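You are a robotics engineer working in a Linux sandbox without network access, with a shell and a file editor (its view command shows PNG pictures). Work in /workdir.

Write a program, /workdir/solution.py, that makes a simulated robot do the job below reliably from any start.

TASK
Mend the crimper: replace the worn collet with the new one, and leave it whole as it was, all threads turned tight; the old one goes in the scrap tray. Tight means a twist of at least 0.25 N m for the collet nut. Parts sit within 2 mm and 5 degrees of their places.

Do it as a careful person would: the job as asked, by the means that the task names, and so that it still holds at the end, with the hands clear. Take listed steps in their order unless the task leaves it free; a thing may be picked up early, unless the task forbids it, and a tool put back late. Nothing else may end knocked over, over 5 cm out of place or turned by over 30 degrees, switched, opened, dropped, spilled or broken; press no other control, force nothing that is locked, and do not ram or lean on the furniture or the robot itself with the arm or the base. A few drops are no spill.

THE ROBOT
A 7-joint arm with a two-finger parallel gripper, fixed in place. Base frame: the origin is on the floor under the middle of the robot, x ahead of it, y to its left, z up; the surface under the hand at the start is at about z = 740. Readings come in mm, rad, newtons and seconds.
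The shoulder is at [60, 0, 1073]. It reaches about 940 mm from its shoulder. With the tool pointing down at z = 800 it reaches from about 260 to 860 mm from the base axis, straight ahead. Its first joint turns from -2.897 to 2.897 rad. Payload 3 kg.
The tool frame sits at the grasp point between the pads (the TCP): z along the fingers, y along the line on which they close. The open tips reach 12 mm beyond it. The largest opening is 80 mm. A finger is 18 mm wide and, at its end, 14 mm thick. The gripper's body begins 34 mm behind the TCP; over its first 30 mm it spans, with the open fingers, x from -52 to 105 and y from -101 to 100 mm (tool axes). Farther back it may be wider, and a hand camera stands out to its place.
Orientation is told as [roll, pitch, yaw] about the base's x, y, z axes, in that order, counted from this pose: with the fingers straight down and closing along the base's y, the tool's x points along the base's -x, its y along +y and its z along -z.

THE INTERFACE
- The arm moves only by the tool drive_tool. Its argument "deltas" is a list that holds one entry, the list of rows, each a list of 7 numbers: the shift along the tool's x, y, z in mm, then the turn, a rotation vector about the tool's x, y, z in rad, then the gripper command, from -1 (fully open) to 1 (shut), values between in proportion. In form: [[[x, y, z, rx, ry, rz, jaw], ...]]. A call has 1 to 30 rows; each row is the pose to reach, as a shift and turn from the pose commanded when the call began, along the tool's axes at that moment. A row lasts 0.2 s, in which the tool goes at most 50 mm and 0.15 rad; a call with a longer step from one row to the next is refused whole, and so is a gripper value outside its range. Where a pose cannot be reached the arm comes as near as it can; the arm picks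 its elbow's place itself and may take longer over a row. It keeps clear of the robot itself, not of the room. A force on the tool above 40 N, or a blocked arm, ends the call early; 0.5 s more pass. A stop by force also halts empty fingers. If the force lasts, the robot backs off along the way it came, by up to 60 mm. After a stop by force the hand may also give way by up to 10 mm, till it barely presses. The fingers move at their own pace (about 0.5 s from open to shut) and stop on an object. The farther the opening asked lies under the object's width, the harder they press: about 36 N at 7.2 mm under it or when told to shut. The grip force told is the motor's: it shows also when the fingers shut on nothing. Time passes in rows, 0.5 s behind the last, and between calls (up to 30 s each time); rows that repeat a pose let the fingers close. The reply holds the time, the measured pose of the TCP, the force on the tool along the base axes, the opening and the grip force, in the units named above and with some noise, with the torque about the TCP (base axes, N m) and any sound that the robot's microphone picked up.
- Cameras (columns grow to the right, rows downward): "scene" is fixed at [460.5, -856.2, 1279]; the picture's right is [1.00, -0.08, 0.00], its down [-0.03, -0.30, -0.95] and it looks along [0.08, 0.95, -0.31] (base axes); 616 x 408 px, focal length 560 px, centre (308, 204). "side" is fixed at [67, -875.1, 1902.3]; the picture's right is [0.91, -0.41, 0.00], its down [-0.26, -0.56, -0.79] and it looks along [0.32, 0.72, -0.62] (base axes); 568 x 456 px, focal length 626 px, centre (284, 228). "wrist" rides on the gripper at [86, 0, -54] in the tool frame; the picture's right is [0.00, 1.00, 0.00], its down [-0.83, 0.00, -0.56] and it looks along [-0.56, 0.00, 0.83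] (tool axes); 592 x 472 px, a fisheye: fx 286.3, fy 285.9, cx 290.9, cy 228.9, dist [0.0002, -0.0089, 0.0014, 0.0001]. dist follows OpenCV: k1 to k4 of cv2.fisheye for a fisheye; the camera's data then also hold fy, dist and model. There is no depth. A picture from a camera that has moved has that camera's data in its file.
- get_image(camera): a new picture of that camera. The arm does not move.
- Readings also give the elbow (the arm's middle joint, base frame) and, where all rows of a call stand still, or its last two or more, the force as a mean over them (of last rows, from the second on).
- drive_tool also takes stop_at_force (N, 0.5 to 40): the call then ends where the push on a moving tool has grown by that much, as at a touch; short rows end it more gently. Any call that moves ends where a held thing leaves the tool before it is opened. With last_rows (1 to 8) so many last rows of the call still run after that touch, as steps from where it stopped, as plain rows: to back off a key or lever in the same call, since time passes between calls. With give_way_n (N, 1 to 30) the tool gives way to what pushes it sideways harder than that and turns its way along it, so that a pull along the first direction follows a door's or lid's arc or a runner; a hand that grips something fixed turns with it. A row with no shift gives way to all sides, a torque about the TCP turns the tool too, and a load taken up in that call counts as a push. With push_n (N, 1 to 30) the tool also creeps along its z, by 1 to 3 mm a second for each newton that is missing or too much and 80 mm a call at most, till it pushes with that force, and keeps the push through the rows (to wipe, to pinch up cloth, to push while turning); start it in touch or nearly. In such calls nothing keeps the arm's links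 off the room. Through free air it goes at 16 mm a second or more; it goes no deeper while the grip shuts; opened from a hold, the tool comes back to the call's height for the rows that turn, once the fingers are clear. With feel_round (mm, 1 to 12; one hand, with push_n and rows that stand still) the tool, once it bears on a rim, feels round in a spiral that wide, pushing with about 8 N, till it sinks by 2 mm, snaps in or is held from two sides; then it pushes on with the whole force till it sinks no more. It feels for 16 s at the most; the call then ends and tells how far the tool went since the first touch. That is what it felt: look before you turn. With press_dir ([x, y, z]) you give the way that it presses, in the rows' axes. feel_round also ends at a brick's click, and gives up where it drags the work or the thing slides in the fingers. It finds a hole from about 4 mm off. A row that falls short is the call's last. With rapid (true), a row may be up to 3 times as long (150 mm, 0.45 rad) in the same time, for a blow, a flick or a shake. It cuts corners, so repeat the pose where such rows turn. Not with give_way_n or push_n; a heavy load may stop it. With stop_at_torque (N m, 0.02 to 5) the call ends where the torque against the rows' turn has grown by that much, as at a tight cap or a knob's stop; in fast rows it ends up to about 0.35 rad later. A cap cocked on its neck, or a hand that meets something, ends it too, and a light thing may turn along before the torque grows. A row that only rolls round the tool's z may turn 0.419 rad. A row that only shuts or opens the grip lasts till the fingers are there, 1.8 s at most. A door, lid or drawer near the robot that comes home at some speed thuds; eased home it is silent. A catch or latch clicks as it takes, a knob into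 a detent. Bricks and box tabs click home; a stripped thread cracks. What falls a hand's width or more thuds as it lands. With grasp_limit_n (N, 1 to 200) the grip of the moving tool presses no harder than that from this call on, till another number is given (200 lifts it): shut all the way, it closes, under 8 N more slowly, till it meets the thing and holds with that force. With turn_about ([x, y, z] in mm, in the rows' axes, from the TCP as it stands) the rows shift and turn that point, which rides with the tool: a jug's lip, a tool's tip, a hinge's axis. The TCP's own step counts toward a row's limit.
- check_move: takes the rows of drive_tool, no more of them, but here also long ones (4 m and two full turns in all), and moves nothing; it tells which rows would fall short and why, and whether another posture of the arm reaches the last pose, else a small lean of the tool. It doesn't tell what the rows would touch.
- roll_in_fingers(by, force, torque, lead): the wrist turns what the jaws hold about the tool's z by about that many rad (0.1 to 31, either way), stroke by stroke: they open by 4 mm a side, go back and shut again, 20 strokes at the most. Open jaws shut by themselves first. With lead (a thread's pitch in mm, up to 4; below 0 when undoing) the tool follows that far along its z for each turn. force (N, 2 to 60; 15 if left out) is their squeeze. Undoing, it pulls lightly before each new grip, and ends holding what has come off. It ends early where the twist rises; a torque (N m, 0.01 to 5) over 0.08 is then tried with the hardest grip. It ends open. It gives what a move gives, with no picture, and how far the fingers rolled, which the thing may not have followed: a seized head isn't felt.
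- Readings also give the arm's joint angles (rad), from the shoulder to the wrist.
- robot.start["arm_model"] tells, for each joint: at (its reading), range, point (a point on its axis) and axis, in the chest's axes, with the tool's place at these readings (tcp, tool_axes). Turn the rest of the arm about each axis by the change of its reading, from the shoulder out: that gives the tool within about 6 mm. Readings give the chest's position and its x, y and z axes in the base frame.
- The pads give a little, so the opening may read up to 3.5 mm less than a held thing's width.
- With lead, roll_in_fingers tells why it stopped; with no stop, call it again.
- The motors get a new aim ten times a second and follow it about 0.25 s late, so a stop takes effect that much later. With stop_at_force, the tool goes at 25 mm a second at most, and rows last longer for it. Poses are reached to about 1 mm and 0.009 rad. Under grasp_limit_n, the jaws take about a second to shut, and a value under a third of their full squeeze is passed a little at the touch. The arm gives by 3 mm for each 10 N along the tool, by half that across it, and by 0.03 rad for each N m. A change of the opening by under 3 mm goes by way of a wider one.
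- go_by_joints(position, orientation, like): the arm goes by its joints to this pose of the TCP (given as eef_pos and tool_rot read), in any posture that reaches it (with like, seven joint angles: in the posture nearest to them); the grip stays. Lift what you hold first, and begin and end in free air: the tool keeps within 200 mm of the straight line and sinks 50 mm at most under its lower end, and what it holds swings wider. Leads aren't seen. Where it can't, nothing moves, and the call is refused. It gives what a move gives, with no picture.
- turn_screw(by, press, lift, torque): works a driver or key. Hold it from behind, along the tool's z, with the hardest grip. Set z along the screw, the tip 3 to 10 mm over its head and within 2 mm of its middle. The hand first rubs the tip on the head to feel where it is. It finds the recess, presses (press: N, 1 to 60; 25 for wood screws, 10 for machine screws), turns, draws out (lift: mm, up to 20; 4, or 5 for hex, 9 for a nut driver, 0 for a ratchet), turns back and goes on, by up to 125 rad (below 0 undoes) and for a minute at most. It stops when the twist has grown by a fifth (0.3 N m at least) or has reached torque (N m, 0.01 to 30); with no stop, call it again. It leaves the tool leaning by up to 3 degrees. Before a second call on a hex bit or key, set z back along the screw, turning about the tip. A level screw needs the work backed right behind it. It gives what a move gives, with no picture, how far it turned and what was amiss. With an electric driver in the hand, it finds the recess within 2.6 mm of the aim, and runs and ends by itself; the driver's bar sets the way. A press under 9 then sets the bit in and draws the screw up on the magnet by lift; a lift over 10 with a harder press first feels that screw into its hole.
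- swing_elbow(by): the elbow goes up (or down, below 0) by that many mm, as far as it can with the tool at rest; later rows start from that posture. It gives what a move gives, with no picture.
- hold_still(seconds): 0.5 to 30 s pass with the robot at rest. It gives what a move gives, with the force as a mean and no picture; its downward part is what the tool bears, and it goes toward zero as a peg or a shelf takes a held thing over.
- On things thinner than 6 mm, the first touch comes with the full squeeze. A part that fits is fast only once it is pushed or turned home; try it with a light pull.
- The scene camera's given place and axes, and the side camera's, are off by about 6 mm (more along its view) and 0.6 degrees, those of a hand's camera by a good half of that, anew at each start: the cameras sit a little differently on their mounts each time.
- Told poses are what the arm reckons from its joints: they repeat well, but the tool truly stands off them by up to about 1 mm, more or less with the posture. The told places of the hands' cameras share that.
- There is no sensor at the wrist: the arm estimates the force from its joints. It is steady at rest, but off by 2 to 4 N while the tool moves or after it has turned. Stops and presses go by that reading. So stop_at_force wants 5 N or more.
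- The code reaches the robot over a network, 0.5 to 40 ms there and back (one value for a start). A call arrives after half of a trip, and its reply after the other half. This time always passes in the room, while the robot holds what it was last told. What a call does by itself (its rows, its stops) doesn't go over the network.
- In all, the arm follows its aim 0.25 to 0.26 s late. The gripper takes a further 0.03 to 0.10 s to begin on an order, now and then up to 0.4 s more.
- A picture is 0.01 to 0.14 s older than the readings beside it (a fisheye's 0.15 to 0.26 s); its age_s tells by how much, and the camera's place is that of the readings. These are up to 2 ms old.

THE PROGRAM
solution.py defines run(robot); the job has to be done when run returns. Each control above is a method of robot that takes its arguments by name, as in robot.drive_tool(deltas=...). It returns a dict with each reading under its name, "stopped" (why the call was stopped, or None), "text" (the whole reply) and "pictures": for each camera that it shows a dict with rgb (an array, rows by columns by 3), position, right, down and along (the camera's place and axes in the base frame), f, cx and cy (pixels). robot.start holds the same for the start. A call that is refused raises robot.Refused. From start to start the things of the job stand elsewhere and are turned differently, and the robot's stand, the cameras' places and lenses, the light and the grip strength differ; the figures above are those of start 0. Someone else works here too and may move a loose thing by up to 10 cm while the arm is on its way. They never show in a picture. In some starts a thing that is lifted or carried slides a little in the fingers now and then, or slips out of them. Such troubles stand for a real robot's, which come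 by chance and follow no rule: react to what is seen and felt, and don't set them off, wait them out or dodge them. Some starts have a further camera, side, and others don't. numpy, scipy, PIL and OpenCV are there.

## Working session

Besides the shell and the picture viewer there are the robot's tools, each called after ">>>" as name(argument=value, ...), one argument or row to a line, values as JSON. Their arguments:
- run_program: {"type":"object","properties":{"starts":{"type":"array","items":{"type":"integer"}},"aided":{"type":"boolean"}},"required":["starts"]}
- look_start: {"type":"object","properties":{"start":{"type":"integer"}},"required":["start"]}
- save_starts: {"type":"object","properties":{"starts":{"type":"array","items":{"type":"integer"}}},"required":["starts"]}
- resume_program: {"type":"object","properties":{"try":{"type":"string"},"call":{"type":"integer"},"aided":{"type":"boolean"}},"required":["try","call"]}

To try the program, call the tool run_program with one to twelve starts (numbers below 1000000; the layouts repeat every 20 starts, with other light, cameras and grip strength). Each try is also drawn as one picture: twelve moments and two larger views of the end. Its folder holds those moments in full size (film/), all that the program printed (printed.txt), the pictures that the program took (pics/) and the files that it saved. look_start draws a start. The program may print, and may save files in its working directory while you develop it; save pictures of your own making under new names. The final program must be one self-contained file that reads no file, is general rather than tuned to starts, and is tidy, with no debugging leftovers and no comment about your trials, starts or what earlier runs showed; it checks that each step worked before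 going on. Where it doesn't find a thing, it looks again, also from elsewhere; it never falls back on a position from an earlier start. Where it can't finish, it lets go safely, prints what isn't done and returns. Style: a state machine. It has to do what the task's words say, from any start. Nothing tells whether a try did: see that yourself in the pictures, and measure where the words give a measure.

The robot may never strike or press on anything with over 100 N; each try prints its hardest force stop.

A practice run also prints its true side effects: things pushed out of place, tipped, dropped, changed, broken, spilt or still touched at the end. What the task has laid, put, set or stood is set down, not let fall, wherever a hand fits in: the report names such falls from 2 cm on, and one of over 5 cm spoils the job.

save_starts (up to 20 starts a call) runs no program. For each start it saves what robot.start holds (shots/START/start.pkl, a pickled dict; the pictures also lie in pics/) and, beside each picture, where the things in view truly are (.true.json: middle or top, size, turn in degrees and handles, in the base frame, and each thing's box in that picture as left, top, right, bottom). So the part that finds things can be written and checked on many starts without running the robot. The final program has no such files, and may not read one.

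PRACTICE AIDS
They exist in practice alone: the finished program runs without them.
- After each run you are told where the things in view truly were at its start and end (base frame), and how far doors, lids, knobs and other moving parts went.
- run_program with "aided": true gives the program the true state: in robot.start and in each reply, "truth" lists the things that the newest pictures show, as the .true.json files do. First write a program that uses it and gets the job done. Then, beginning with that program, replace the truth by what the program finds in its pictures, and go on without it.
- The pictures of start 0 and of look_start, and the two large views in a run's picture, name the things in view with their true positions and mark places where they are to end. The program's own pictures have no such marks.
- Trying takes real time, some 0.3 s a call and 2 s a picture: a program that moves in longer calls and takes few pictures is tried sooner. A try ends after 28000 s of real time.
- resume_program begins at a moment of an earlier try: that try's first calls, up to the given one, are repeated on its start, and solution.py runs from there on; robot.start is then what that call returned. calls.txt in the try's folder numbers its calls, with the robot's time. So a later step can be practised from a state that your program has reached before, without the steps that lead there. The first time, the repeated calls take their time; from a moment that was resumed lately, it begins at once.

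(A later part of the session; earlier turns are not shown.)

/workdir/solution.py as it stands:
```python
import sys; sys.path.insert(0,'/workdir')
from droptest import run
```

```bash
cd /workdir && ls && cat mk.sh && wc -l p1_vision.py p2_bench.py p3_job.py && cat p1_vision.py
```

```text
__pycache__
aided.py
core.py
crop.py
dev
drop.json
droptest.py
exp1.py
exp10.py
exp2.py
exp3.py
exp4.py
exp5.py
exp6.py
exp7.py
exp8.py
exp9.py
harness.py
lib.py
mk.sh
mont.py
p1_vision.py
p2_bench.py
p3_job.py
pics
res.json
res.py
runs
shots
sm.sh
solution.py
start0
tile.py
zt.py
#!/bin/bash
# mk.sh [module]: build core.py; solution.py runs the dev module, or is the program itself without one
cd /workdir; cat p1_vision.py p2_bench.py p3_job.py > core.py; python3 -c "import core" || exit 1
if [ -n "$1" ]; then printf "import sys; sys.path.insert(0,'/workdir')\nfrom $1 import run\n" > solution.py; else cp core.py solution.py; fi
  446 p1_vision.py
  445 p2_bench.py
  694 p3_job.py
 1585 total
"""Replace a crimper's worn collet with the new one.

From the spindle up the crimper carries a collet, a thrust ring, a collet nut and a
finger guard. All are turned parts, so each is found by fitting the outline of a few
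stacked drums to the edges in the wrist camera's pictures. Lengths are in mm, angles
in rad, forces in N.
"""
import contextlib
import enum
import itertools
from dataclasses import dataclass, replace
from typing import NamedTuple

import cv2
import numpy as np
from scipy.spatial.transform import Rotation

UP = np.array([0., 0., 1.])
TOOL_DOWN = np.diag([-1., 1., -1.])
SHOULDER = np.array([60., 0., 1073.])
NOMINAL_TABLE = 740.
WORK_RADIUS = 450.
CLUTTER = 85.          # height taken for unknown things on the table
TALLEST = 280.         # and for the tallest
GOOD_MATCH = .3        # least agreement of a model with a picture where the thing is expected
FAIR_MATCH = .4        # where it is likely
SURE_MATCH = .53       # and anywhere else

TIP_REACH = 12.        # finger tips beyond the TCP
PALM_DEPTH = 34.       # gripper body behind the TCP
WRIST_DEPTH = 207.     # and the wrist
FULL_OPENING = 80.
GRASP_PLAY = 18.       # by this much the fingers open wider than a part to take it
RELEASE_PLAY = 11.     # and by this much to let it go
LOOK_HEIGHT = 50.      # the hand looks from this far over the pose that it is going to
GRIP_FORCE = 34.
TOUCH_FORCE = 7.

PITCH = 1.5
THREAD_LENGTH = 5.3
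STROKE = 2.6
STROKE_LEAD = PITCH * STROKE / (2 * np.pi)
NUT_PULL = 3.2         # lift that tries whether the nut is on its thread
TIGHT = 0.25           # N m
TIGHTENING_TORQUE = 0.4


# ---------------------------------------------------------------- shapes

@dataclass(frozen=True)
class Shape:
    """A turned part. Heights run along its axis, from its foot."""
    name: str
    drums: tuple          # (radius, from, to) of the solid cylinders
    rims: tuple           # (radius, height) of the circles that show as edges
    colour: str = "grey"
    seat: float = 0.      # height of its foot over the table when it is fitted
    hold: float = 0.      # height at which the TCP takes it
    settles: float = 0.   # let go with less lean than this, it drops onto its foot
    reversible: bool = False

    @property
    def radius(self):
        return max(drum[0] for drum in self.drums)

    @property
    def height(self):
        return max(drum[2] for drum in self.drums)


CRIMPER = Shape("crimper", ((54.7, 46, 49.7), (25, 49.7, 60), (15.8, 69, 74.5)),
                ((54.7, 49.7), (25, 49.7), (25, 60), (15.8, 74.5), (10.5, 74.5)))
GUARD = Shape("finger guard", ((29.4, .4, 55.7), (27.4, 55.7, 58)),
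              ((29.45, .4), (29.4, 55.7), (27.4, 57.9), (8.7, 58), (26, 0)),
              "yellow", seat=50, hold=42, settles=.55)
NUT = Shape("collet nut", ((21.6, 0, 31.8), (20.5, 31.8, 33)),
            ((21.7, .1), (21.6, 31.8), (20.5, 33), (8.1, 33), (16.5, 0)),
            "grey", seat=67.7, hold=21, settles=.6)
RING = Shape("thrust ring", ((14.9, 0, 11.2), (14, 11.2, 12)), ((14.95, .6), (14.9, 11.2), (7.9, 12), (7.9, 0)),
             "blue", seat=85, hold=14.5, settles=.8, reversible=True)
NEW = Shape("new collet", ((9.9, 0, 24.2), (6.8, 24.2, 38)),
            ((9.8, .9), (9.9, 24.2), (6.8, 37), (4.1, 38), (4.1, 0)),
            "yellow", seat=61, hold=28, settles=.4)
WORN = replace(NEW, name="worn collet", colour="brown")
TRAY = Shape("scrap tray", ((55, 0, 30),), (), "red")

PLATE_TOP, PLATE_REACH, DECK_TOP, DECK_RADIUS = 10., 88., 50., 55.
BOLT_TOP, BOLT_REACH = 16., 71.     # the plate is bolted down at its corners, square to the table
TRAY_SIZE, TRAY_FLOOR = np.array([110., 90.]), 4.
LEAFLET_SLOPE = 1.45

# Tests on redness and yellowness, both logarithmic and against the table's.
COLOURS = {
    "yellow": lambda red, yellow: (yellow > .5) & (red > -.05) & (red < .5 * yellow),
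    "brown": lambda red, yellow: (red > .3) & (red > .55 * yellow) & (red < 1.4 * yellow),
    "red": lambda red, yellow: (red > .6) & (red > 1.2 * yellow),
    "blue": lambda red, yellow: (yellow < -.4) & (red < -.15),
    "grey": lambda red, yellow: (abs(red) < .22) & (abs(yellow) < .38),
}


def unit(vectors):
    return vectors / (np.linalg.norm(vectors, axis=-1, keepdims=True) + 1e-12)


def turn(rotation_vector):
    return cv2.Rodrigues(np.array(rotation_vector, float))[0]


def tool_axes(yaw, tilt=0.):
    """The tool pointing down, turned by yaw, its camera side raised by tilt."""
    return turn(UP * yaw) @ TOOL_DOWN @ turn([0, tilt, 0])


def circle(radius, height, count, start=0.):
    angles = start + np.linspace(0, 2 * np.pi, count, endpoint=False)
    return np.c_[radius * np.cos(angles), radius * np.sin(angles), np.full(count, float(height))]


def grid(*ranges):
    return np.array(list(itertools.product(*ranges)), float)


def disc(radius):
    return cv2.getStructuringElement(cv2.MORPH_ELLIPSE, (2 * radius + 1, 2 * radius + 1))


@dataclass
class Body:
    """A shape at a pose. The last column of axes runs from its foot to its top."""
    shape: Shape
    centre: np.ndarray
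    axes: np.ndarray

    @classmethod
    def standing(cls, shape, xy, foot_height):
        return cls(shape, np.array([*xy[:2], foot_height + shape.height / 2]), np.eye(3))

    @property
    def axis(self):
        return self.axes[:, 2]

    @property
    def foot(self):
        return self.centre - self.axis * self.shape.height / 2

    @property
    def bottom(self):
        return self.corners()[:, 2].min()

    @property
    def lean(self):
        return np.arccos(np.clip(self.axis[2], -1, 1))

    @property
    def heading(self):
        return np.arctan2(self.axis[1], self.axis[0])

    def moved(self, rotation, shift):
        return Body(self.shape, rotation @ self.centre + shift, rotation @ self.axes)

    def reversed(self):
        return Body(self.shape, self.centre, self.axes * [1, -1, -1])

    def to_world(self, points):
        return points @ self.axes.T + self.foot

    def corners(self):
        """Points on the end circles of its drums; their hull holds the body."""
        return self.to_world(np.vstack([circle(radius, height, 24) for radius, *ends in self.shape.drums
                                        for height in ends]))

    def inner_points(self):
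        radius, low, high = self.shape.drums[0]
        return self.to_world(np.vstack([circle(.75 * radius, low + (high - low) * part, 10, part)
                                        for part in (.2, .5, .8)]))

    def hides(self, points, eye):
        """Which of the points have this body between them and the eye."""
        start, ray = (points - self.foot) @ self.axes, (eye - points) @ self.axes
        across = (ray[:, :2] ** 2).sum(1) + 1e-9
        nearest = -(start[:, :2] * ray[:, :2]).sum(1) / across
        gap = (start[:, :2] ** 2).sum(1) / across - nearest ** 2
        hidden = np.zeros(len(points), bool)
        for radius, low, high in self.shape.drums:
            half = np.sqrt(np.maximum((radius - .3) ** 2 / across - gap, 0))
            ends = (np.array([[low + .3], [high - .3]]) - start[:, 2]) / (ray[:, 2] + 1e-9)
            hidden |= (np.maximum(np.maximum(nearest - half, ends.min(0)), 0)
                       < np.minimum(nearest + half, ends.max(0)))
        return hidden

    def outline(self, eye):
        """Points and tangents, in the body's own frame, of the edges that show from the eye."""
        local_eye = (eye - self.foot) @ self.axes
        distance, bearing = np.hypot(*local_eye[:2]), np.arctan2(local_eye[1], local_eye[0])
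        points, tangents = [], []
        for radius, height in self.shape.rims:
            count = int(16 + 2.5 * radius)
            points.append(circle(radius, height, count))
            tangents.append(circle(1, 0, count, np.pi / 2))
        for radius, low, high in self.shape.drums:
            heights = np.arange(low + 2, high - 1, 2.)
            for side in (-1, 1) if distance > radius else ():
                base = circle(radius, 0, 1, bearing + side * np.arccos(radius / distance))
                points.append(base + np.outer(heights, UP))
                tangents.append(np.tile(UP, (len(heights), 1)))
        points, tangents = np.vstack(points), np.vstack(tangents)
        shown = ~self.hides(self.to_world(points), eye)
        return points[shown], tangents[shown]


class Tray(Body):
    """An open box, long along its own x."""

    def rectangle(self, margin, height):
        return self.to_world(grid((-1, 1), (-1, 1), [1]) * [*(TRAY_SIZE / 2 + margin), height])

    def holds(self, point):
        return (abs((point - self.centre) @ self.axes)[:2] < TRAY_SIZE / 2 - 5).all()

    def inner_points(self):
        return self.to_world(grid((-.8, -.4, 0, .4, .8), (-.8, 0, .8), [1]) * [*TRAY_SIZE / 2, TRAY.height])

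    def hides(self, points, eye):
        return np.zeros(len(points), bool)

    def outline(self, eye):
        """The straight stretches of its rim, and of its base where a wall faces the eye."""
        local_eye, points, tangents = (eye - self.foot) @ self.axes, [], []
        for across, side in itertools.product((0, 1), (-1, 1)):
            normal, along = side * np.eye(3)[across], np.eye(3)[1 - across]
            half_width, half_length = TRAY_SIZE[across] / 2, TRAY_SIZE[1 - across] / 2
            edge = np.outer(np.arange(9 - half_length, half_length - 8, 3), along) + normal * half_width
            for height in (TRAY.height - 1, 1) if local_eye @ normal > half_width + 15 else (TRAY.height - 1,):
                points.append(edge + height * UP)
                tangents.append(np.tile(along, (len(edge), 1)))
        return np.vstack(points), np.vstack(tangents)


def lying(shape, xy, support, heading):
    return Body(shape, np.array([*xy[:2], support + shape.radius]), turn(UP * heading) @ turn([0, np.pi / 2, 0]))


def resting_poses(shape, xy, support, headings):
    """The ways a part can rest on a level surface: on its foot, on its top, on its side."""
    upright = Body.standing(shape, xy, support)
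    poses = [upright] if shape.reversible else [upright, upright.reversed()]
    return poses + [lying(shape, xy, support, heading) for heading in np.arange(headings) * 2 * np.pi / headings]


# ---------------------------------------------------------------- pictures

class Camera:
    """The wrist camera: its lens, its place on the hand and its colour cast."""

    def __init__(self, picture, position, axes):
        self.focus = np.array([picture["f"], picture["fy"]])
        self.middle = np.array([picture["cx"], picture["cy"]])
        self.distortion = np.array([*picture["dist"][::-1], 1.])
        self.told_place = (np.array(picture["position"]) - position) @ axes
        self.told_axes = np.array([picture[key] for key in ("right", "down", "along")]) @ axes
        self.cast = np.zeros(3, np.float32)
        self.correct(np.zeros(6))

    def correct(self, error):
        self.place = self.told_place + error[:3]
        self.axes = turn(error[3:]) @ self.told_axes


class View:
    """A wrist picture with the pose of the hand that took it."""

    def __init__(self, camera, rgb, position, axes, opening):
        self.camera, self.position, self.axes, self.opening = camera, position, axes, opening
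        rgb = rgb.astype(np.float32)
        self.size = np.array(rgb.shape[1::-1])
        self.image = cv2.GaussianBlur(np.sqrt(rgb + 6), (0, 0), .7)
        red, green, blue = cv2.split(np.log(cv2.GaussianBlur(rgb, (0, 0), 1.2) + 8))
        self.tint = cv2.merge([red - green, (red + green) / 2 - blue, (red + green + blue) / 3])
        soft = cv2.GaussianBlur(self.image, (0, 0), .7)
        dx, dy = cv2.Sobel(soft, -1, 1, 0) / 8, cv2.Sobel(soft, -1, 0, 1) / 8
        xx, yy, xy = (dx * dx).sum(2), (dy * dy).sum(2), (dx * dy).sum(2)
        self.steepness = np.sqrt(xx + yy)
        # Edge directions as doubled angles, so that the sign of the contrast drops out.
        self.edges = cv2.merge([xx - yy, 2 * xy]) / (xx + yy + .15 ** 2)[..., None]
        self.soft_edges = cv2.GaussianBlur(self.edges, (0, 0), 1.5)

    @property
    def eye(self):
        return self.position + self.axes @ self.camera.place

    def project(self, points):
        ray = (points - self.eye) @ (self.axes @ self.camera.axes.T)
        off_axis = np.hypot(ray[..., 0], ray[..., 1]) + 1e-9
        angle = np.arctan2(off_axis, ray[..., 2])
        bent = angle * np.polyval(self.camera.distortion, angle ** 2)
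        return ray[..., :2] * (bent / off_axis)[..., None] * self.camera.focus + self.camera.middle

    def read(self, image, points):
        """The image's values where the points appear."""
        column, row = np.clip(np.rint(self.project(points)), 0, self.size - 1).astype(int).T
        return image[row, column]

    def shows(self, points, bodies=()):
        """Which points are in the picture, behind neither the hand nor one of the bodies."""
        pixels = self.project(points)
        shown = ((pixels > 6) & (pixels < self.size - 7)).all(1)
        shown &= np.linalg.norm(pixels - self.size / 2, axis=1) < self.size[0] / 2
        start = (points - self.position) @ self.axes
        ray = self.camera.place - start
        start[:, 1], ray[:, 1] = abs(start[:, 1]), ray[:, 1] * np.sign(start[:, 1])
        pad = self.opening / 2
        for box in (((-52, -110, -120), (24, 110, -PALM_DEPTH)),
                    ((-10, pad + .5, -10), (10, pad + 16, 13)),
                    ((-13, pad + 5, -36), (13, pad + 29, -7))):
            crossing = (np.array(box)[:, None] - start) / (ray + 1e-9)
            shown &= np.maximum(crossing.min(0).max(1), 0) >= crossing.max(0).min(1)
        for body in bodies:
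            shown &= ~body.hides(points, self.eye)
        return shown

    def silhouette(self, body, margin):
        """Which pixels are on the body or within the margin round it."""
        hull = cv2.convexHull(np.rint(self.project(body.corners())).astype(np.int32))
        return cv2.dilate(cv2.fillConvexPoly(np.zeros(self.size[::-1], np.uint8), hull, 1), disc(margin)) > 0

    def coloured(self, colour):
        return COLOURS[colour](*cv2.split(self.tint - self.camera.cast)[:2])

    def bare_table(self):
        """The largest smooth patch that has the table's colour."""
        plain = (self.steepness < .17) & (abs(self.tint - self.camera.cast)[..., :2].max(2) < .13)
        plain = cv2.morphologyEx(plain.astype(np.uint8), cv2.MORPH_OPEN, disc(3))
        _, labels, stats, _ = cv2.connectedComponentsWithStats(plain, connectivity=4)
        return labels == 1 + np.argmax([*stats[1:, cv2.CC_STAT_AREA], 0])

    def outline(self, body, others):
        """The body's visible edge points (own frame), their pixels and their normals."""
        local, tangents = body.outline(self.eye)
        points = body.to_world(local)
        shown = self.shows(points, [other for other in others if other is not body])
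        pixels = self.project(points[shown])
        along = unit(self.project(points[shown] + .1 * tangents[shown] @ body.axes.T) - pixels)
        return local[shown], pixels, along[:, ::-1] * [1, -1]

    def snap(self, pixels, normals, reach):
        """Move each pixel along its normal onto an edge; also tell how clear that edge is."""
        steps = np.arange(-reach - 1, reach + 1.01, .5)
        line = pixels[:, None] + normals[:, None] * steps[:, None]
        beside = 1.2 * normals[:, None, ::-1] * [1, -1]
        profile = sum(cv2.remap(self.image, (line + side * beside).astype(np.float32), None, cv2.INTER_CUBIC)
                      for side in (-1, 0, 1)) / 3
        slope = np.linalg.norm(profile[:, 2:] - profile[:, :-2], axis=2)
        before, here, after, steps = slope[:, :-2], slope[:, 1:-1], slope[:, 2:], steps[2:-2]
        merit = np.sqrt(here) * ((here > before) & (here >= after)) * np.exp(-.85 * (steps / reach) ** 2)
        best = np.arange(len(pixels)), merit.argmax(1)
        bend = np.minimum(before[best] - 2 * here[best] + after[best], -1e-6)
        shift = steps[best[1]] + np.clip(.25 * (before[best] - after[best]) / bend, -.5, .5)
        clearness = np.clip((here[best] - .1) / .5, 0, 1) * (merit[best] > 0)
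        return pixels + normals * shift[:, None], clearness


# ---------------------------------------------------------------- fitting

def fit(views, bodies, others, adjust, spread, reaches=(4, 3, 2, 2)):
    """Pull the bodies' outlines onto the edges of the views.

    adjust(x) puts the model into state x; spread tells how far each entry of x may be from zero.
    """
    x, prior = np.zeros(len(spread)), np.array(spread, float) ** -2.
    for reach in reaches:
        matches = []
        for view, body in itertools.product(views, bodies):
            local, pixels, normals = view.outline(body, [*bodies, *others])
            if len(local):
                matches.append((view, body, local, normals, *view.snap(pixels, normals, reach)))
        if not matches:
            return
        clearness = np.concatenate([match[-1] for match in matches])

        def misses(state):
            adjust(state)
            return np.concatenate([((view.project(body.to_world(local)) - edge) * normals).sum(1)
                                   for view, body, local, normals, edge, _ in matches])

        miss = misses(x)
        slopes = np.array([(misses(x + 1e-4 * step) - miss) / 1e-4 for step in np.eye(len(x))]).T
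        for _ in range(3):
            weights = .5 * clearness / (1 + (4 * miss / reach) ** 2)
            x = x - np.linalg.solve(slopes.T @ (slopes * weights[:, None]) + np.diag(prior),
                                    slopes.T @ (weights * miss) + prior * x)
            miss = misses(x)


def fitted(guess, views, others, spread, frame=np.eye(3), reaches=(4, 3, 2, 2)):
    """The guess, shifted along and turned about the frame's axes till it fits the views."""
    body = replace(guess)

    def adjust(x):
        body.centre = guess.centre + frame @ x[:3]
        body.axes = turn(frame @ x[3:]) @ guess.axes

    fit(views, [body], others, adjust, spread, reaches)
    return body


def agreement(body, views, others, shifts=None):
    """How well edges and colour bear the body out, up to 1; with shifts, roughly, for each shift."""
    rough = shifts is not None
    shifts = shifts if rough else np.zeros((1, 3))
    edge_sum, edge_count, colour_sum, colour_count = np.zeros(len(shifts)), 0, np.zeros(len(shifts)), 0
    for view in views:
        _, pixels, normals = view.outline(body, others)
        inner = body.inner_points()
        inner = inner[view.shows(inner, [other for other in others if other is not body])]
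        if not len(pixels) or not len(inner):
            continue
        offsets = (view.project(body.centre + shifts) - view.project(body.centre))[:, None]
        found = cv2.remap(view.soft_edges if rough else view.edges,
                          (pixels + offsets).astype(np.float32), None, cv2.INTER_LINEAR)
        # Rims that are seen edge on fall together; they count once.
        _, patch, crowd = np.unique(pixels // 6 @ [1, 1000], return_inverse=True, return_counts=True)
        weights = len(pixels) / len(crowd) / crowd[patch]
        doubled = np.c_[normals[:, 0] ** 2 - normals[:, 1] ** 2, 2 * normals.prod(1)]
        edge_sum += (found * doubled).sum(2) @ weights
        edge_count += len(pixels)
        tint = cv2.remap(view.tint, (view.project(inner) + offsets).astype(np.float32), None, cv2.INTER_NEAREST)
        colour_sum += COLOURS[body.shape.colour](*np.moveaxis(tint - view.camera.cast, 2, 0)[:2]).sum(1)
        colour_count += len(inner)
    enough = (20 + 2 * body.shape.radius) * len(views)
    score = edge_sum / max(edge_count, enough) * np.minimum(colour_sum / max(colour_count, 1) / .6, 1)
    return score if rough else score[0]


def best_shifts(guesses, views, others, shifts, keep):
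    """The few guesses that agree best with the views, each moved by its best shift."""
    ranked = []
    for guess in guesses:
        scores = agreement(guess, views, others, shifts)
        ranked.append((scores.max(), replace(guess, centre=guess.centre + shifts[scores.argmax()])))
    return [body for _, body in sorted(ranked, key=lambda pair: -pair[0])[:keep]]


def level_shifts(reach, step):
    steps = np.arange(-reach, reach + .01, step)
    return grid(steps, steps, [0])
```

```bash
cd /workdir && cat p2_bench.py
```

```text
# ---------------------------------------------------------------- the bench

def block(xs, ys, zs, step=9):
    """Points on the faces of a box."""
    points = grid(*(np.linspace(low, high, int((high - low) / step) + 2) for low, high in (xs, ys, zs)))
    return points[((points == points.min(0)) | (points == points.max(0))).any(1)]


HAND = np.vstack([block((-52, 35), (-101, 101), (-90, -PALM_DEPTH)),
                  block((35, 105), (-28, 28), (-90, -PALM_DEPTH)),
                  *(circle(58, -depth, 36) for depth in range(100, 280, 12))])
FINGER = np.vstack([block((-9, 9), (0, 14), (-10, TIP_REACH), 4), block((-12, 12), (5, 26), (-PALM_DEPTH, -10), 6)])
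WRIST = np.vstack([circle(62 * np.cos(angle), -62 * np.sin(angle), 30) for angle in np.arange(0, 1.6, .25)])


def wrist_centre(position, axes):
    inward = unit((SHOULDER - position) * [1, 1, 0])
    return position - WRIST_DEPTH * axes[:, 2] + 88 * unit(inward - axes[:, 2] * (inward @ axes[:, 2]))


def hand_points(position, axes, *openings):
    """Points on hand and wrist. The fingers may come closer to things than the rest."""
    finger = np.vstack([FINGER + [0, opening / 2, 0] for opening in openings])
    fingers = np.vstack([finger, finger * [1, -1, 1]]) @ axes.T + 5 * UP
    return np.vstack([HAND @ axes.T + position, fingers + position, WRIST + wrist_centre(position, axes)])


def yaw_limits(position):
    """The yaws that the last joint allows at this place."""
    bearing = np.arctan2(position[1], position[0])
    return bearing - 1.8, bearing + 3.3


def within_reach(position, farthest):
    """The nearest place at which the hand can point down with ease."""
    radius = np.linalg.norm(position[:2])
    return np.array([*(position[:2] * np.clip(radius, 370, farthest) / radius), position[2]])


def upright_tilt(held):
    """The tilt of the hand at which a part, given in the tool's frame, stands upright."""
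    return np.arctan2(held.axis[0], -held.axis[2])


def in_tool_frame(body, position, axes):
    """The body as the tool at this pose sees it; a reversible one with its top to the palm."""
    held = body.moved(axes.T, -position @ axes)
    return held.reversed() if body.shape.reversible and held.axis[2] > 0 else held


class Pose(NamedTuple):
    """Where the hand is to be; the width of the part between its pads, and how much wider they open."""
    position: np.ndarray
    yaw: float
    tilt: float
    span: float
    play: float = GRASP_PLAY

    @property
    def width(self):
        return min(self.span + self.play, FULL_OPENING)

    def is_like(self, other):
        return (np.linalg.norm(self.position - other.position) < 15
                and abs(self.yaw - other.yaw) < .3 and abs(self.tilt - other.tilt) < .25)

    def strain(self):
        """A cost for a wrist that comes straight, where it may flip, and for an arm folded up or at full stretch."""
        axes, radius = tool_axes(self.yaw, self.tilt), np.linalg.norm(self.position[:2])
        bend = .3 + max(radius - 520, 0) / 550 + axes[:2, 2] @ self.position[:2] / radius
        stretch = np.linalg.norm(wrist_centre(self.position + LOOK_HEIGHT * UP, axes) - SHOULDER)
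        return 300 * max(.1 - bend, 0) + 3 * max(stretch - 690, 0) + max(220 - stretch, 0)

    def drawn_back(self, body):
        """Moved back till the palm clears the body and the tips what it rests on; None if the pads would miss it."""
        along, corners = tool_axes(self.yaw, self.tilt)[:, 2], body.corners()
        tips = self.position[2] - TIP_REACH * np.cos(self.tilt) - 9 * abs(np.sin(self.tilt))
        for_palm = ((self.position - corners) @ along).max() - PALM_DEPTH + 4
        back = max(0, for_palm, (body.bottom + 2 - tips) / np.cos(self.tilt))
        return self._replace(position=self.position - back * along) if for_palm < 9 else None


def righting_poses(body):
    """Poses of the hand that lean over the top of a lying part, so that it can be stood up."""
    poses = [Pose(body.centre, body.heading + turns * np.pi, -.35 if turns % 2 else .75, 2 * body.shape.radius)
             for turns in range(-1, 3)]
    return [pose.drawn_back(body) or pose for pose in poses]


class Bench:
    """A map of the table round the crimper, and where the parts and the tray stand on it."""
    CELL = 3.

    def __init__(self, crimper):
        self.crimper, self.parts, self.tray = crimper, {}, None
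        steps = np.arange(-WORK_RADIUS, WORK_RADIUS, self.CELL)
        self.origin = crimper.centre[:2] - WORK_RADIUS
        self.cells = grid(steps, steps, [0])[:, [1, 0, 2]] + [*crimper.centre[:2], 0]
        self.bare = np.zeros((len(steps), len(steps)), bool)
        self.pale, self.beyond, self.aside = self.bare.copy(), self.bare.copy(), self.bare.copy()

    @property
    def table(self):
        return self.crimper.foot[2]

    @property
    def spindle(self):
        return self.crimper.centre[:2]

    def bodies(self, but=None):
        return [self.crimper, *(body for shape, body in self.parts.items() if shape is not but)]

    def fitted_part(self, shape, rise=0.):
        return Body.standing(shape, self.spindle, self.table + shape.seat + rise)

    def on_spindle(self, body):
        return np.linalg.norm(body.centre[:2] - self.spindle) < 6 and body.lean < .3

    def on_table(self, body):
        return body.lean < .1 and abs(body.foot[2] - self.table) < 2.5

    def has_room_for(self, body):
        """False for a pose off the table or within the crimper."""
        points = body.inner_points() - self.crimper.foot
        within = (np.linalg.norm(points[:, :2], axis=1) < DECK_RADIUS - 2) & (points[:, 2] < DECK_TOP - 2)
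        return not within.any() and not self.at(self.beyond, body.inner_points()).mean() > .7

    def stack_top(self):
        return max(body.corners()[:, 2].max() for body in self.bodies() if self.on_spindle(body))

    def cell_of(self, points):
        return np.rint((points[..., :2] - self.origin) / self.CELL).astype(np.int32)

    def at(self, layer, points):
        column, row = np.clip(self.cell_of(points), 0, len(layer) - 1).T
        return layer[row, column]

    def footprint(self, points):
        layer = np.zeros(self.bare.shape, np.uint8)
        return cv2.fillConvexPoly(layer, cv2.convexHull(self.cell_of(points)), 1)

    def lay_flat(self, view, image, height):
        """The image as it falls on the map's cells at this height; zero where they don't show."""
        points = self.cells + (self.table + height) * UP
        return (view.read(image, points) * view.shows(points)).reshape(self.bare.shape)

    def distance_to(self, layer):
        return cv2.distanceTransform((layer == 0).astype(np.uint8), cv2.DIST_L2, 5) * self.CELL

    def find_edges(self, views):
        """Mark what lies beyond the table's edges: long lines, alike in all views, with no table behind them."""
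        def mean_of(image):
            seen = sum(self.lay_flat(view, np.ones_like(view.steepness), 0) for view in views)
            return sum(self.lay_flat(view, image(view), 0) for view in views) / np.maximum(seen, 1)

        steep, bare = mean_of(lambda view: np.minimum(view.steepness, .5)), mean_of(View.bare_table)
        middle, far, near = len(steep) // 2, int(190 / self.CELL), int(100 / self.CELL)
        for turns, lines in ((0, slice(middle - far, middle + far)), (1, slice(middle - near, middle + far)),
                             (3, slice(middle - far, middle + near))):
            profile = np.percentile(np.rot90(steep, turns)[lines, :middle - near], 15, axis=0)
            edge = np.flatnonzero(profile >= .6 * profile.max()).max()
            if profile.max() > .15 and edge > 0 and np.rot90(bare, turns)[lines, :edge].mean() < .2:
                np.rot90(self.beyond, turns)[:, :edge] = True
                if turns:
                    np.rot90(self.aside, turns)[:, :max(edge - near, 0)] = True

    def note(self, view):
        """Add what the view shows of bare table and of pale things."""
        bare = self.lay_flat(view, view.bare_table(), 0) & ~self.beyond
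        if bare.any() and (not self.bare.any() or self.bare[bare].mean() > .5):
            light = self.lay_flat(view, view.tint[..., 2], 0)
            self.bare |= bare
            self.pale |= light > np.median(light[bare]) - .1

    def find_tray(self, views, others):
        """Fit the tray where it stood, or else to a large red patch; False if it isn't in the views."""
        def guesses():
            if self.tray:
                yield self.tray
            for view in views:
                red = self.lay_flat(view, view.coloured("red"), TRAY.height / 2) & ~self.beyond
                red = cv2.morphologyEx(red.astype(np.uint8), cv2.MORPH_OPEN, disc(5))
                for middle in cv2.connectedComponentsWithStats(red)[3][1:]:
                    centre = np.array([*(self.origin + middle * self.CELL), self.table + TRAY.height / 2])
                    turned = [Tray(TRAY, centre, turn(UP * yaw)) for yaw in np.arange(0, np.pi, .08)]
                    yield from best_shifts(best_shifts(turned, views, others, level_shifts(24, 2), 6),
                                           views, others, level_shifts(6, 1), 1)

        for guess in guesses():
            tray = fitted(guess, views, others, (6, 6, .01, 1e-4, 1e-4, .1), reaches=(10, 6, 4, 3, 2))
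            if agreement(tray, views, others) > 1.8 * GOOD_MATCH:
                self.tray = tray
                return True
        return False

    def heights(self, but=None):
        """How high things stand over each cell."""
        known = self.footprint(circle(PLATE_REACH + 22, 0, 24) + self.crimper.foot)
        for body in self.parts.values():
            known |= cv2.dilate(self.footprint(body.corners()), disc(8))
        if self.tray:
            known |= self.footprint(self.tray.rectangle(25, 0))
        free = cv2.dilate((self.bare | self.beyond).astype(np.uint8), disc(1))
        unknown = 1 - free
        heights = unknown * PLATE_TOP
        if but in self.parts:
            own = cv2.dilate(self.footprint(self.parts[but].corners()), disc(6))
            heights[cv2.morphologyEx(unknown & ~own, cv2.MORPH_CLOSE, disc(3)) < own] = 0
        heights[cv2.morphologyEx(unknown & ~known, cv2.MORPH_OPEN, disc(4)) > 0] = CLUTTER
        # Large things behind the crimper rise from their foot; pale ones are leaflets, which lean back.
        far_side = (self.cells[:, 0] > self.spindle[0] + 60).reshape(self.bare.shape)
        large = cv2.morphologyEx(unknown & ~known, cv2.MORPH_OPEN, disc(24)) & far_side
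        pale = cv2.morphologyEx(unknown & self.pale & ~known, cv2.MORPH_OPEN, disc(3))
        leaflet = cv2.dilate(large & cv2.dilate(pale, disc(15)), disc(10))
        leaflet &= cv2.morphologyEx(unknown, cv2.MORPH_OPEN, disc(8)) & far_side
        depth = np.cumsum(np.maximum.accumulate(large | leaflet, axis=1), axis=1) * self.CELL
        heights = np.maximum(heights * (1 - leaflet), np.minimum(LEAFLET_SLOPE * depth, TALLEST))
        heights[0] = TALLEST * ~self.beyond[0]
        heights[self.aside] = 120
        heights[self.footprint(circle(PLATE_REACH, 0, 4, np.pi / 4) + self.crimper.foot) > 0] = PLATE_TOP
        for bolt in circle(BOLT_REACH, 0, 4, np.pi / 4) + self.crimper.foot:
            heights[self.footprint(circle(5, 0, 8) + bolt) > 0] = BOLT_TOP
        if self.tray:
            heights[self.footprint(self.tray.rectangle(0, 0)) > 0] = TRAY.height
            heights[self.footprint(self.tray.rectangle(-5, 0)) > 0] = TRAY_FLOOR
        for body in self.bodies(but):
            for corners in body.corners().reshape(len(body.shape.drums), -1, 3):
                heights = np.maximum(heights, self.footprint(corners) * (corners[:, 2].max() - self.table))
        return heights

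    def clearance(self, heights, points):
        return (points[:, 2] - self.table - self.at(heights, points)).min()

    def hindrance(self, shape):
        """A function that rates a pose of the hand at this part: by its strain and how near it comes to things."""
        heights = self.heights(shape)
        maps = [(heights, 12), (cv2.dilate(heights, disc(1)), 1), (cv2.dilate(heights, disc(3)), 1)]

        def rate(pose):
            low, high = yaw_limits(pose.position)
            if not low <= pose.yaw <= high:
                return np.inf
            points = hand_points(pose.position, tool_axes(pose.yaw, pose.tilt), pose.span + 2, pose.width)
            return pose.strain() + sum(weight * max(3 - self.clearance(layer, points), 0) for layer, weight in maps)

        return rate

    def free_places(self, shape, count):
        """(cost, place) of roomy spots on the table: near the crimper, on the robot's side, far from the edges."""
        room = self.distance_to(~self.bare | (self.heights(shape) > 0)).ravel() - shape.radius
        offset = self.cells[:, :2] - self.spindle
        cost = (np.maximum(50 - room, 0) / 2 + np.linalg.norm(offset, axis=1) / 20
                + np.maximum(offset @ unit(self.spindle), -60) / 20
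                + np.maximum(220 - self.distance_to(self.beyond).ravel(), 0) / 12)
        cost[(room < 20) | (np.linalg.norm(self.cells, axis=1) < 370)] = np.inf
        places = []
        while len(places) < count and np.isfinite(cost.min()):
            place = self.cells[cost.argmin()] + self.table * UP
            places.append((cost.min(), place))
            cost[np.linalg.norm(self.cells[:, :2] - place[:2], axis=1) < 50] = np.inf
        return places

    def supports(self, xy):
        """The heights at which a loose thing may rest here."""
        distance = np.linalg.norm(xy - self.spindle)
        levels = [0.] * bool(distance > DECK_RADIUS + 5) + [PLATE_TOP] * bool(DECK_RADIUS < distance < PLATE_REACH + 7)
        levels += [DECK_TOP] * bool(20 < distance < DECK_RADIUS + 5)
        if self.tray and self.tray.holds(np.array([*xy, 0])):
            levels = [TRAY_FLOOR]
        return self.table + np.array(levels)

    def coloured_spots(self, shape, views, count=16):
        """Places near the hand where the views show the part's colour, first those where nothing stood before."""
        heights = self.heights(shape)
        spots = self.cells.reshape(*self.bare.shape, 3)[::3, ::3].reshape(-1, 3)
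        near = np.min([np.linalg.norm((spots - view.position)[:, :2], axis=1) for view in views], axis=0) < 280
        spots = spots[near & self.at((self.distance_to(self.bare) < 70) & (heights <= CLUTTER) & ~self.beyond, spots)]
        spots = np.array([[*spot[:2], level] for spot in spots for level in self.supports(spot[:2])]).reshape(-1, 3)
        radius = min(shape.radius, shape.height)
        around = np.vstack([circle(.6 * radius, .8 * radius, 6), circle(.3 * radius, 1.2 * radius, 3)])
        points = (spots[:, None] + around).reshape(-1, 3)
        hits, looks = np.zeros(len(points)), np.zeros(len(points))
        for view in views:
            shown = view.shows(points, self.bodies(shape))
            clear = np.all([(step[:, 2] - self.table > self.at(heights, step))
                            for step in np.linspace(points, view.eye, 12)[1:7]], axis=0)
            hits += shown * np.where(clear, 1, .5) * view.read(view.coloured(shape.colour) & ~view.bare_table(), points)
            looks += shown
        hits, looks = hits.reshape(len(spots), -1).sum(1), looks.reshape(len(spots), -1).sum(1)
        likely, found = hits / (looks + 3) * np.where(self.at(self.bare, spots), 1, .7), []
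        while len(found) < count and likely.max(initial=0) > .15:
            spot = spots[likely.argmax()]
            found.append(spot)
            likely[(np.linalg.norm(spots - spot, axis=1) < 12 + radius / 2) & (spots[:, 2] == spot[2])] = 0
        return found

    def candidates(self, shape, views):
        """(agreement, pose) of what may be the part, the best first: loose, or anywhere on the spindle."""
        others = self.bodies(shape)
        groups = [resting_poses(shape, spot, spot[2], 18) for spot in self.coloured_spots(shape, views)]
        guesses = [pose for group in groups for pose in best_shifts(group, views, others, level_shifts(14, 2), 2)]
        threaded = [self.fitted_part(shape, rise) for rise in range(0, 36, 3)]
        rated = []
        for guess in guesses + best_shifts(threaded, views, others, level_shifts(2, 1), 1):
            body = fitted(guess, views, others, (5, 5, 2, .1, .1, .2))
            in_sight = np.mean([view.shows(body.inner_points(), others) for view in views])
            if self.has_room_for(body):
                rated.append((agreement(body, views, others) * min(in_sight / .6, 1), body))
        return sorted(rated, key=lambda pair: -pair[0])


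# ---------------------------------------------------------------- the arm

class Setback(Exception):
    """A step did not work out; it is begun again with a fresh look."""


class OutOfReach(Setback):
    """No pose of the hand does what is wanted."""


class Arm:
    """Moves the tool by poses in the base frame and keeps track of the commanded pose."""

    def __init__(self, robot):
        self.robot, self.reading = robot, robot.start
        self.width = FULL_OPENING
        self.held = None          # the part in the fingers, in the tool's frame
        self.cramped = False      # whether a joint has run into its end
        self.take_measured_pose()

    @property
    def measured_position(self):
        return np.array(self.reading["eef_pos"], float)

    @property
    def measured_axes(self):
        return Rotation.from_euler("xyz", self.reading["tool_rot"]).as_matrix() @ TOOL_DOWN

    @property
    def opening(self):
        return self.reading["opening"]

    @property
    def load(self):
        """The held part in the base frame."""
        return self.held.moved(self.measured_axes, self.measured_position)

    def take_load(self, body):
        self.held = in_tool_frame(body, self.measured_position, self.measured_axes)

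    def take_measured_pose(self):
        self.position, self.axes = self.measured_position, self.measured_axes
        rough_yaw = np.arctan2(self.position[1], self.position[0]) - self.reading["joint angles"][6]
        self.yaw = np.unwrap([rough_yaw, np.arctan2(-self.axes[0, 1], self.axes[1, 1])])[1]
        self.tilt = np.arcsin(self.axes[2, 0])

    def rows(self, poses):
        jaw = float(np.clip(1 - 2 * self.width / FULL_OPENING, -1, 1))
        return [[*((position - self.position) @ self.axes).tolist(),
                 *Rotation.from_matrix(self.axes.T @ tool_axes(yaw, tilt)).as_rotvec().tolist(), jaw]
                for position, yaw, tilt in poses]

    def reaches(self, pose):
        position, yaw, tilt, *_ = pose
        start, over = [*self.position, self.yaw, self.tilt], [*(position + LOOK_HEIGHT * UP), yaw, tilt]
        way = [(pose[:3], *pose[3:]) for pose in np.linspace(start, over, 4)[1:]]
        reply = self.robot.check_move(deltas=[self.rows([*way, (position, yaw, tilt)])])
        return "every row is in reach" in reply["text"]

    def drive(self, poses, **options):
        """Run through the poses; False if a touch that was asked for ended that early."""
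        self.reading = self.robot.drive_tool(deltas=[self.rows([*poses, poses[-1]])], **options)
        stopped = self.reading["stopped"] or ""
        fell_short = "out of reach" in self.reading["text"]
        way = poses[-1][0] - self.position
        if fell_short or (stopped and "on the row's line" not in stopped):
            self.take_measured_pose()
        else:
            gone = (self.measured_position - self.position) @ way / max(way @ way, 1e-9) if stopped else 1
            self.position, (self.yaw, self.tilt) = self.position + gone * way, poses[-1][1:]
            self.axes = tool_axes(self.yaw, self.tilt)
        self.cramped |= fell_short
        self.check_grip()
        if fell_short:
            raise Setback("a pose was out of reach")
        if stopped and "stop_at_force" not in options:
            raise Setback(f"the arm was {stopped}")
        return not stopped

    def check_grip(self):
        if self.held and (self.opening < 6 or "left the tool" in (self.reading["stopped"] or "")):
            name, self.held = self.held.shape.name, None
            raise Setback(f"the {name} slipped out of the fingers")

    def move(self, position=None, yaw=None, tilt=None, step=35., swing=.13, **options):
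        """A straight move, in rows of at most step and swing."""
        start = np.array([*self.position, self.yaw, self.tilt])
        end = np.array([*(self.position if position is None else position),
                        self.yaw if yaw is None else yaw, self.tilt if tilt is None else tilt])
        count = int(max(np.linalg.norm((end - start)[:3]) / step, np.linalg.norm((end - start)[3:]) / swing)) + 1
        poses = [(pose[:3], *pose[3:]) for pose in np.linspace(start, end, count + 1)[1:]]
        return all(self.drive(poses[first:first + 29], **options) for first in range(0, count, 29))

    def rise(self, by, **options):
        return self.move(self.position + by * UP, **options)

    def unwind(self, height):
        """Rise as far toward this height as the joints allow, and there take up the usual posture."""
        with contextlib.suppress(Setback):
            self.rise(max(height - self.position[2], 0))
        position = within_reach(np.array([*self.position[:2], height]), 550)
        bearing = float(np.arctan2(position[1], position[0]))
        self.reading = self.robot.go_by_joints(position=position.tolist(), orientation=[0, 0, bearing],
                                               like=[bearing, 0, 0, 2.2, 0, .9, 0])
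        self.take_measured_pose()
        self.cramped = False
        self.check_grip()

    def touch_down(self, height, force=TOUCH_FORCE, step=3.):
        """Sink slowly to this height; True if something was met on the way."""
        return not self.move([*self.position[:2], height], step=step, stop_at_force=force)

    def follows_pull(self, by):
        """Pull lightly, by way of the arm's give: True if the gripped thing comes along."""
        before = self.measured_position[2]
        self.rise(by, step=1.2)
        follows = self.measured_position[2] > before + by / 2
        if not follows:
            self.rise(-by)
        return follows

    def open(self, play=GRASP_PLAY):
        self.width, self.held = min(self.opening + play, FULL_OPENING), None
        self.move()

    def close(self):
        self.width = 0.
        self.move(grasp_limit_n=GRIP_FORCE)

    def settle(self):
        self.reading = self.robot.hold_still(seconds=.8)
        self.check_grip()
```

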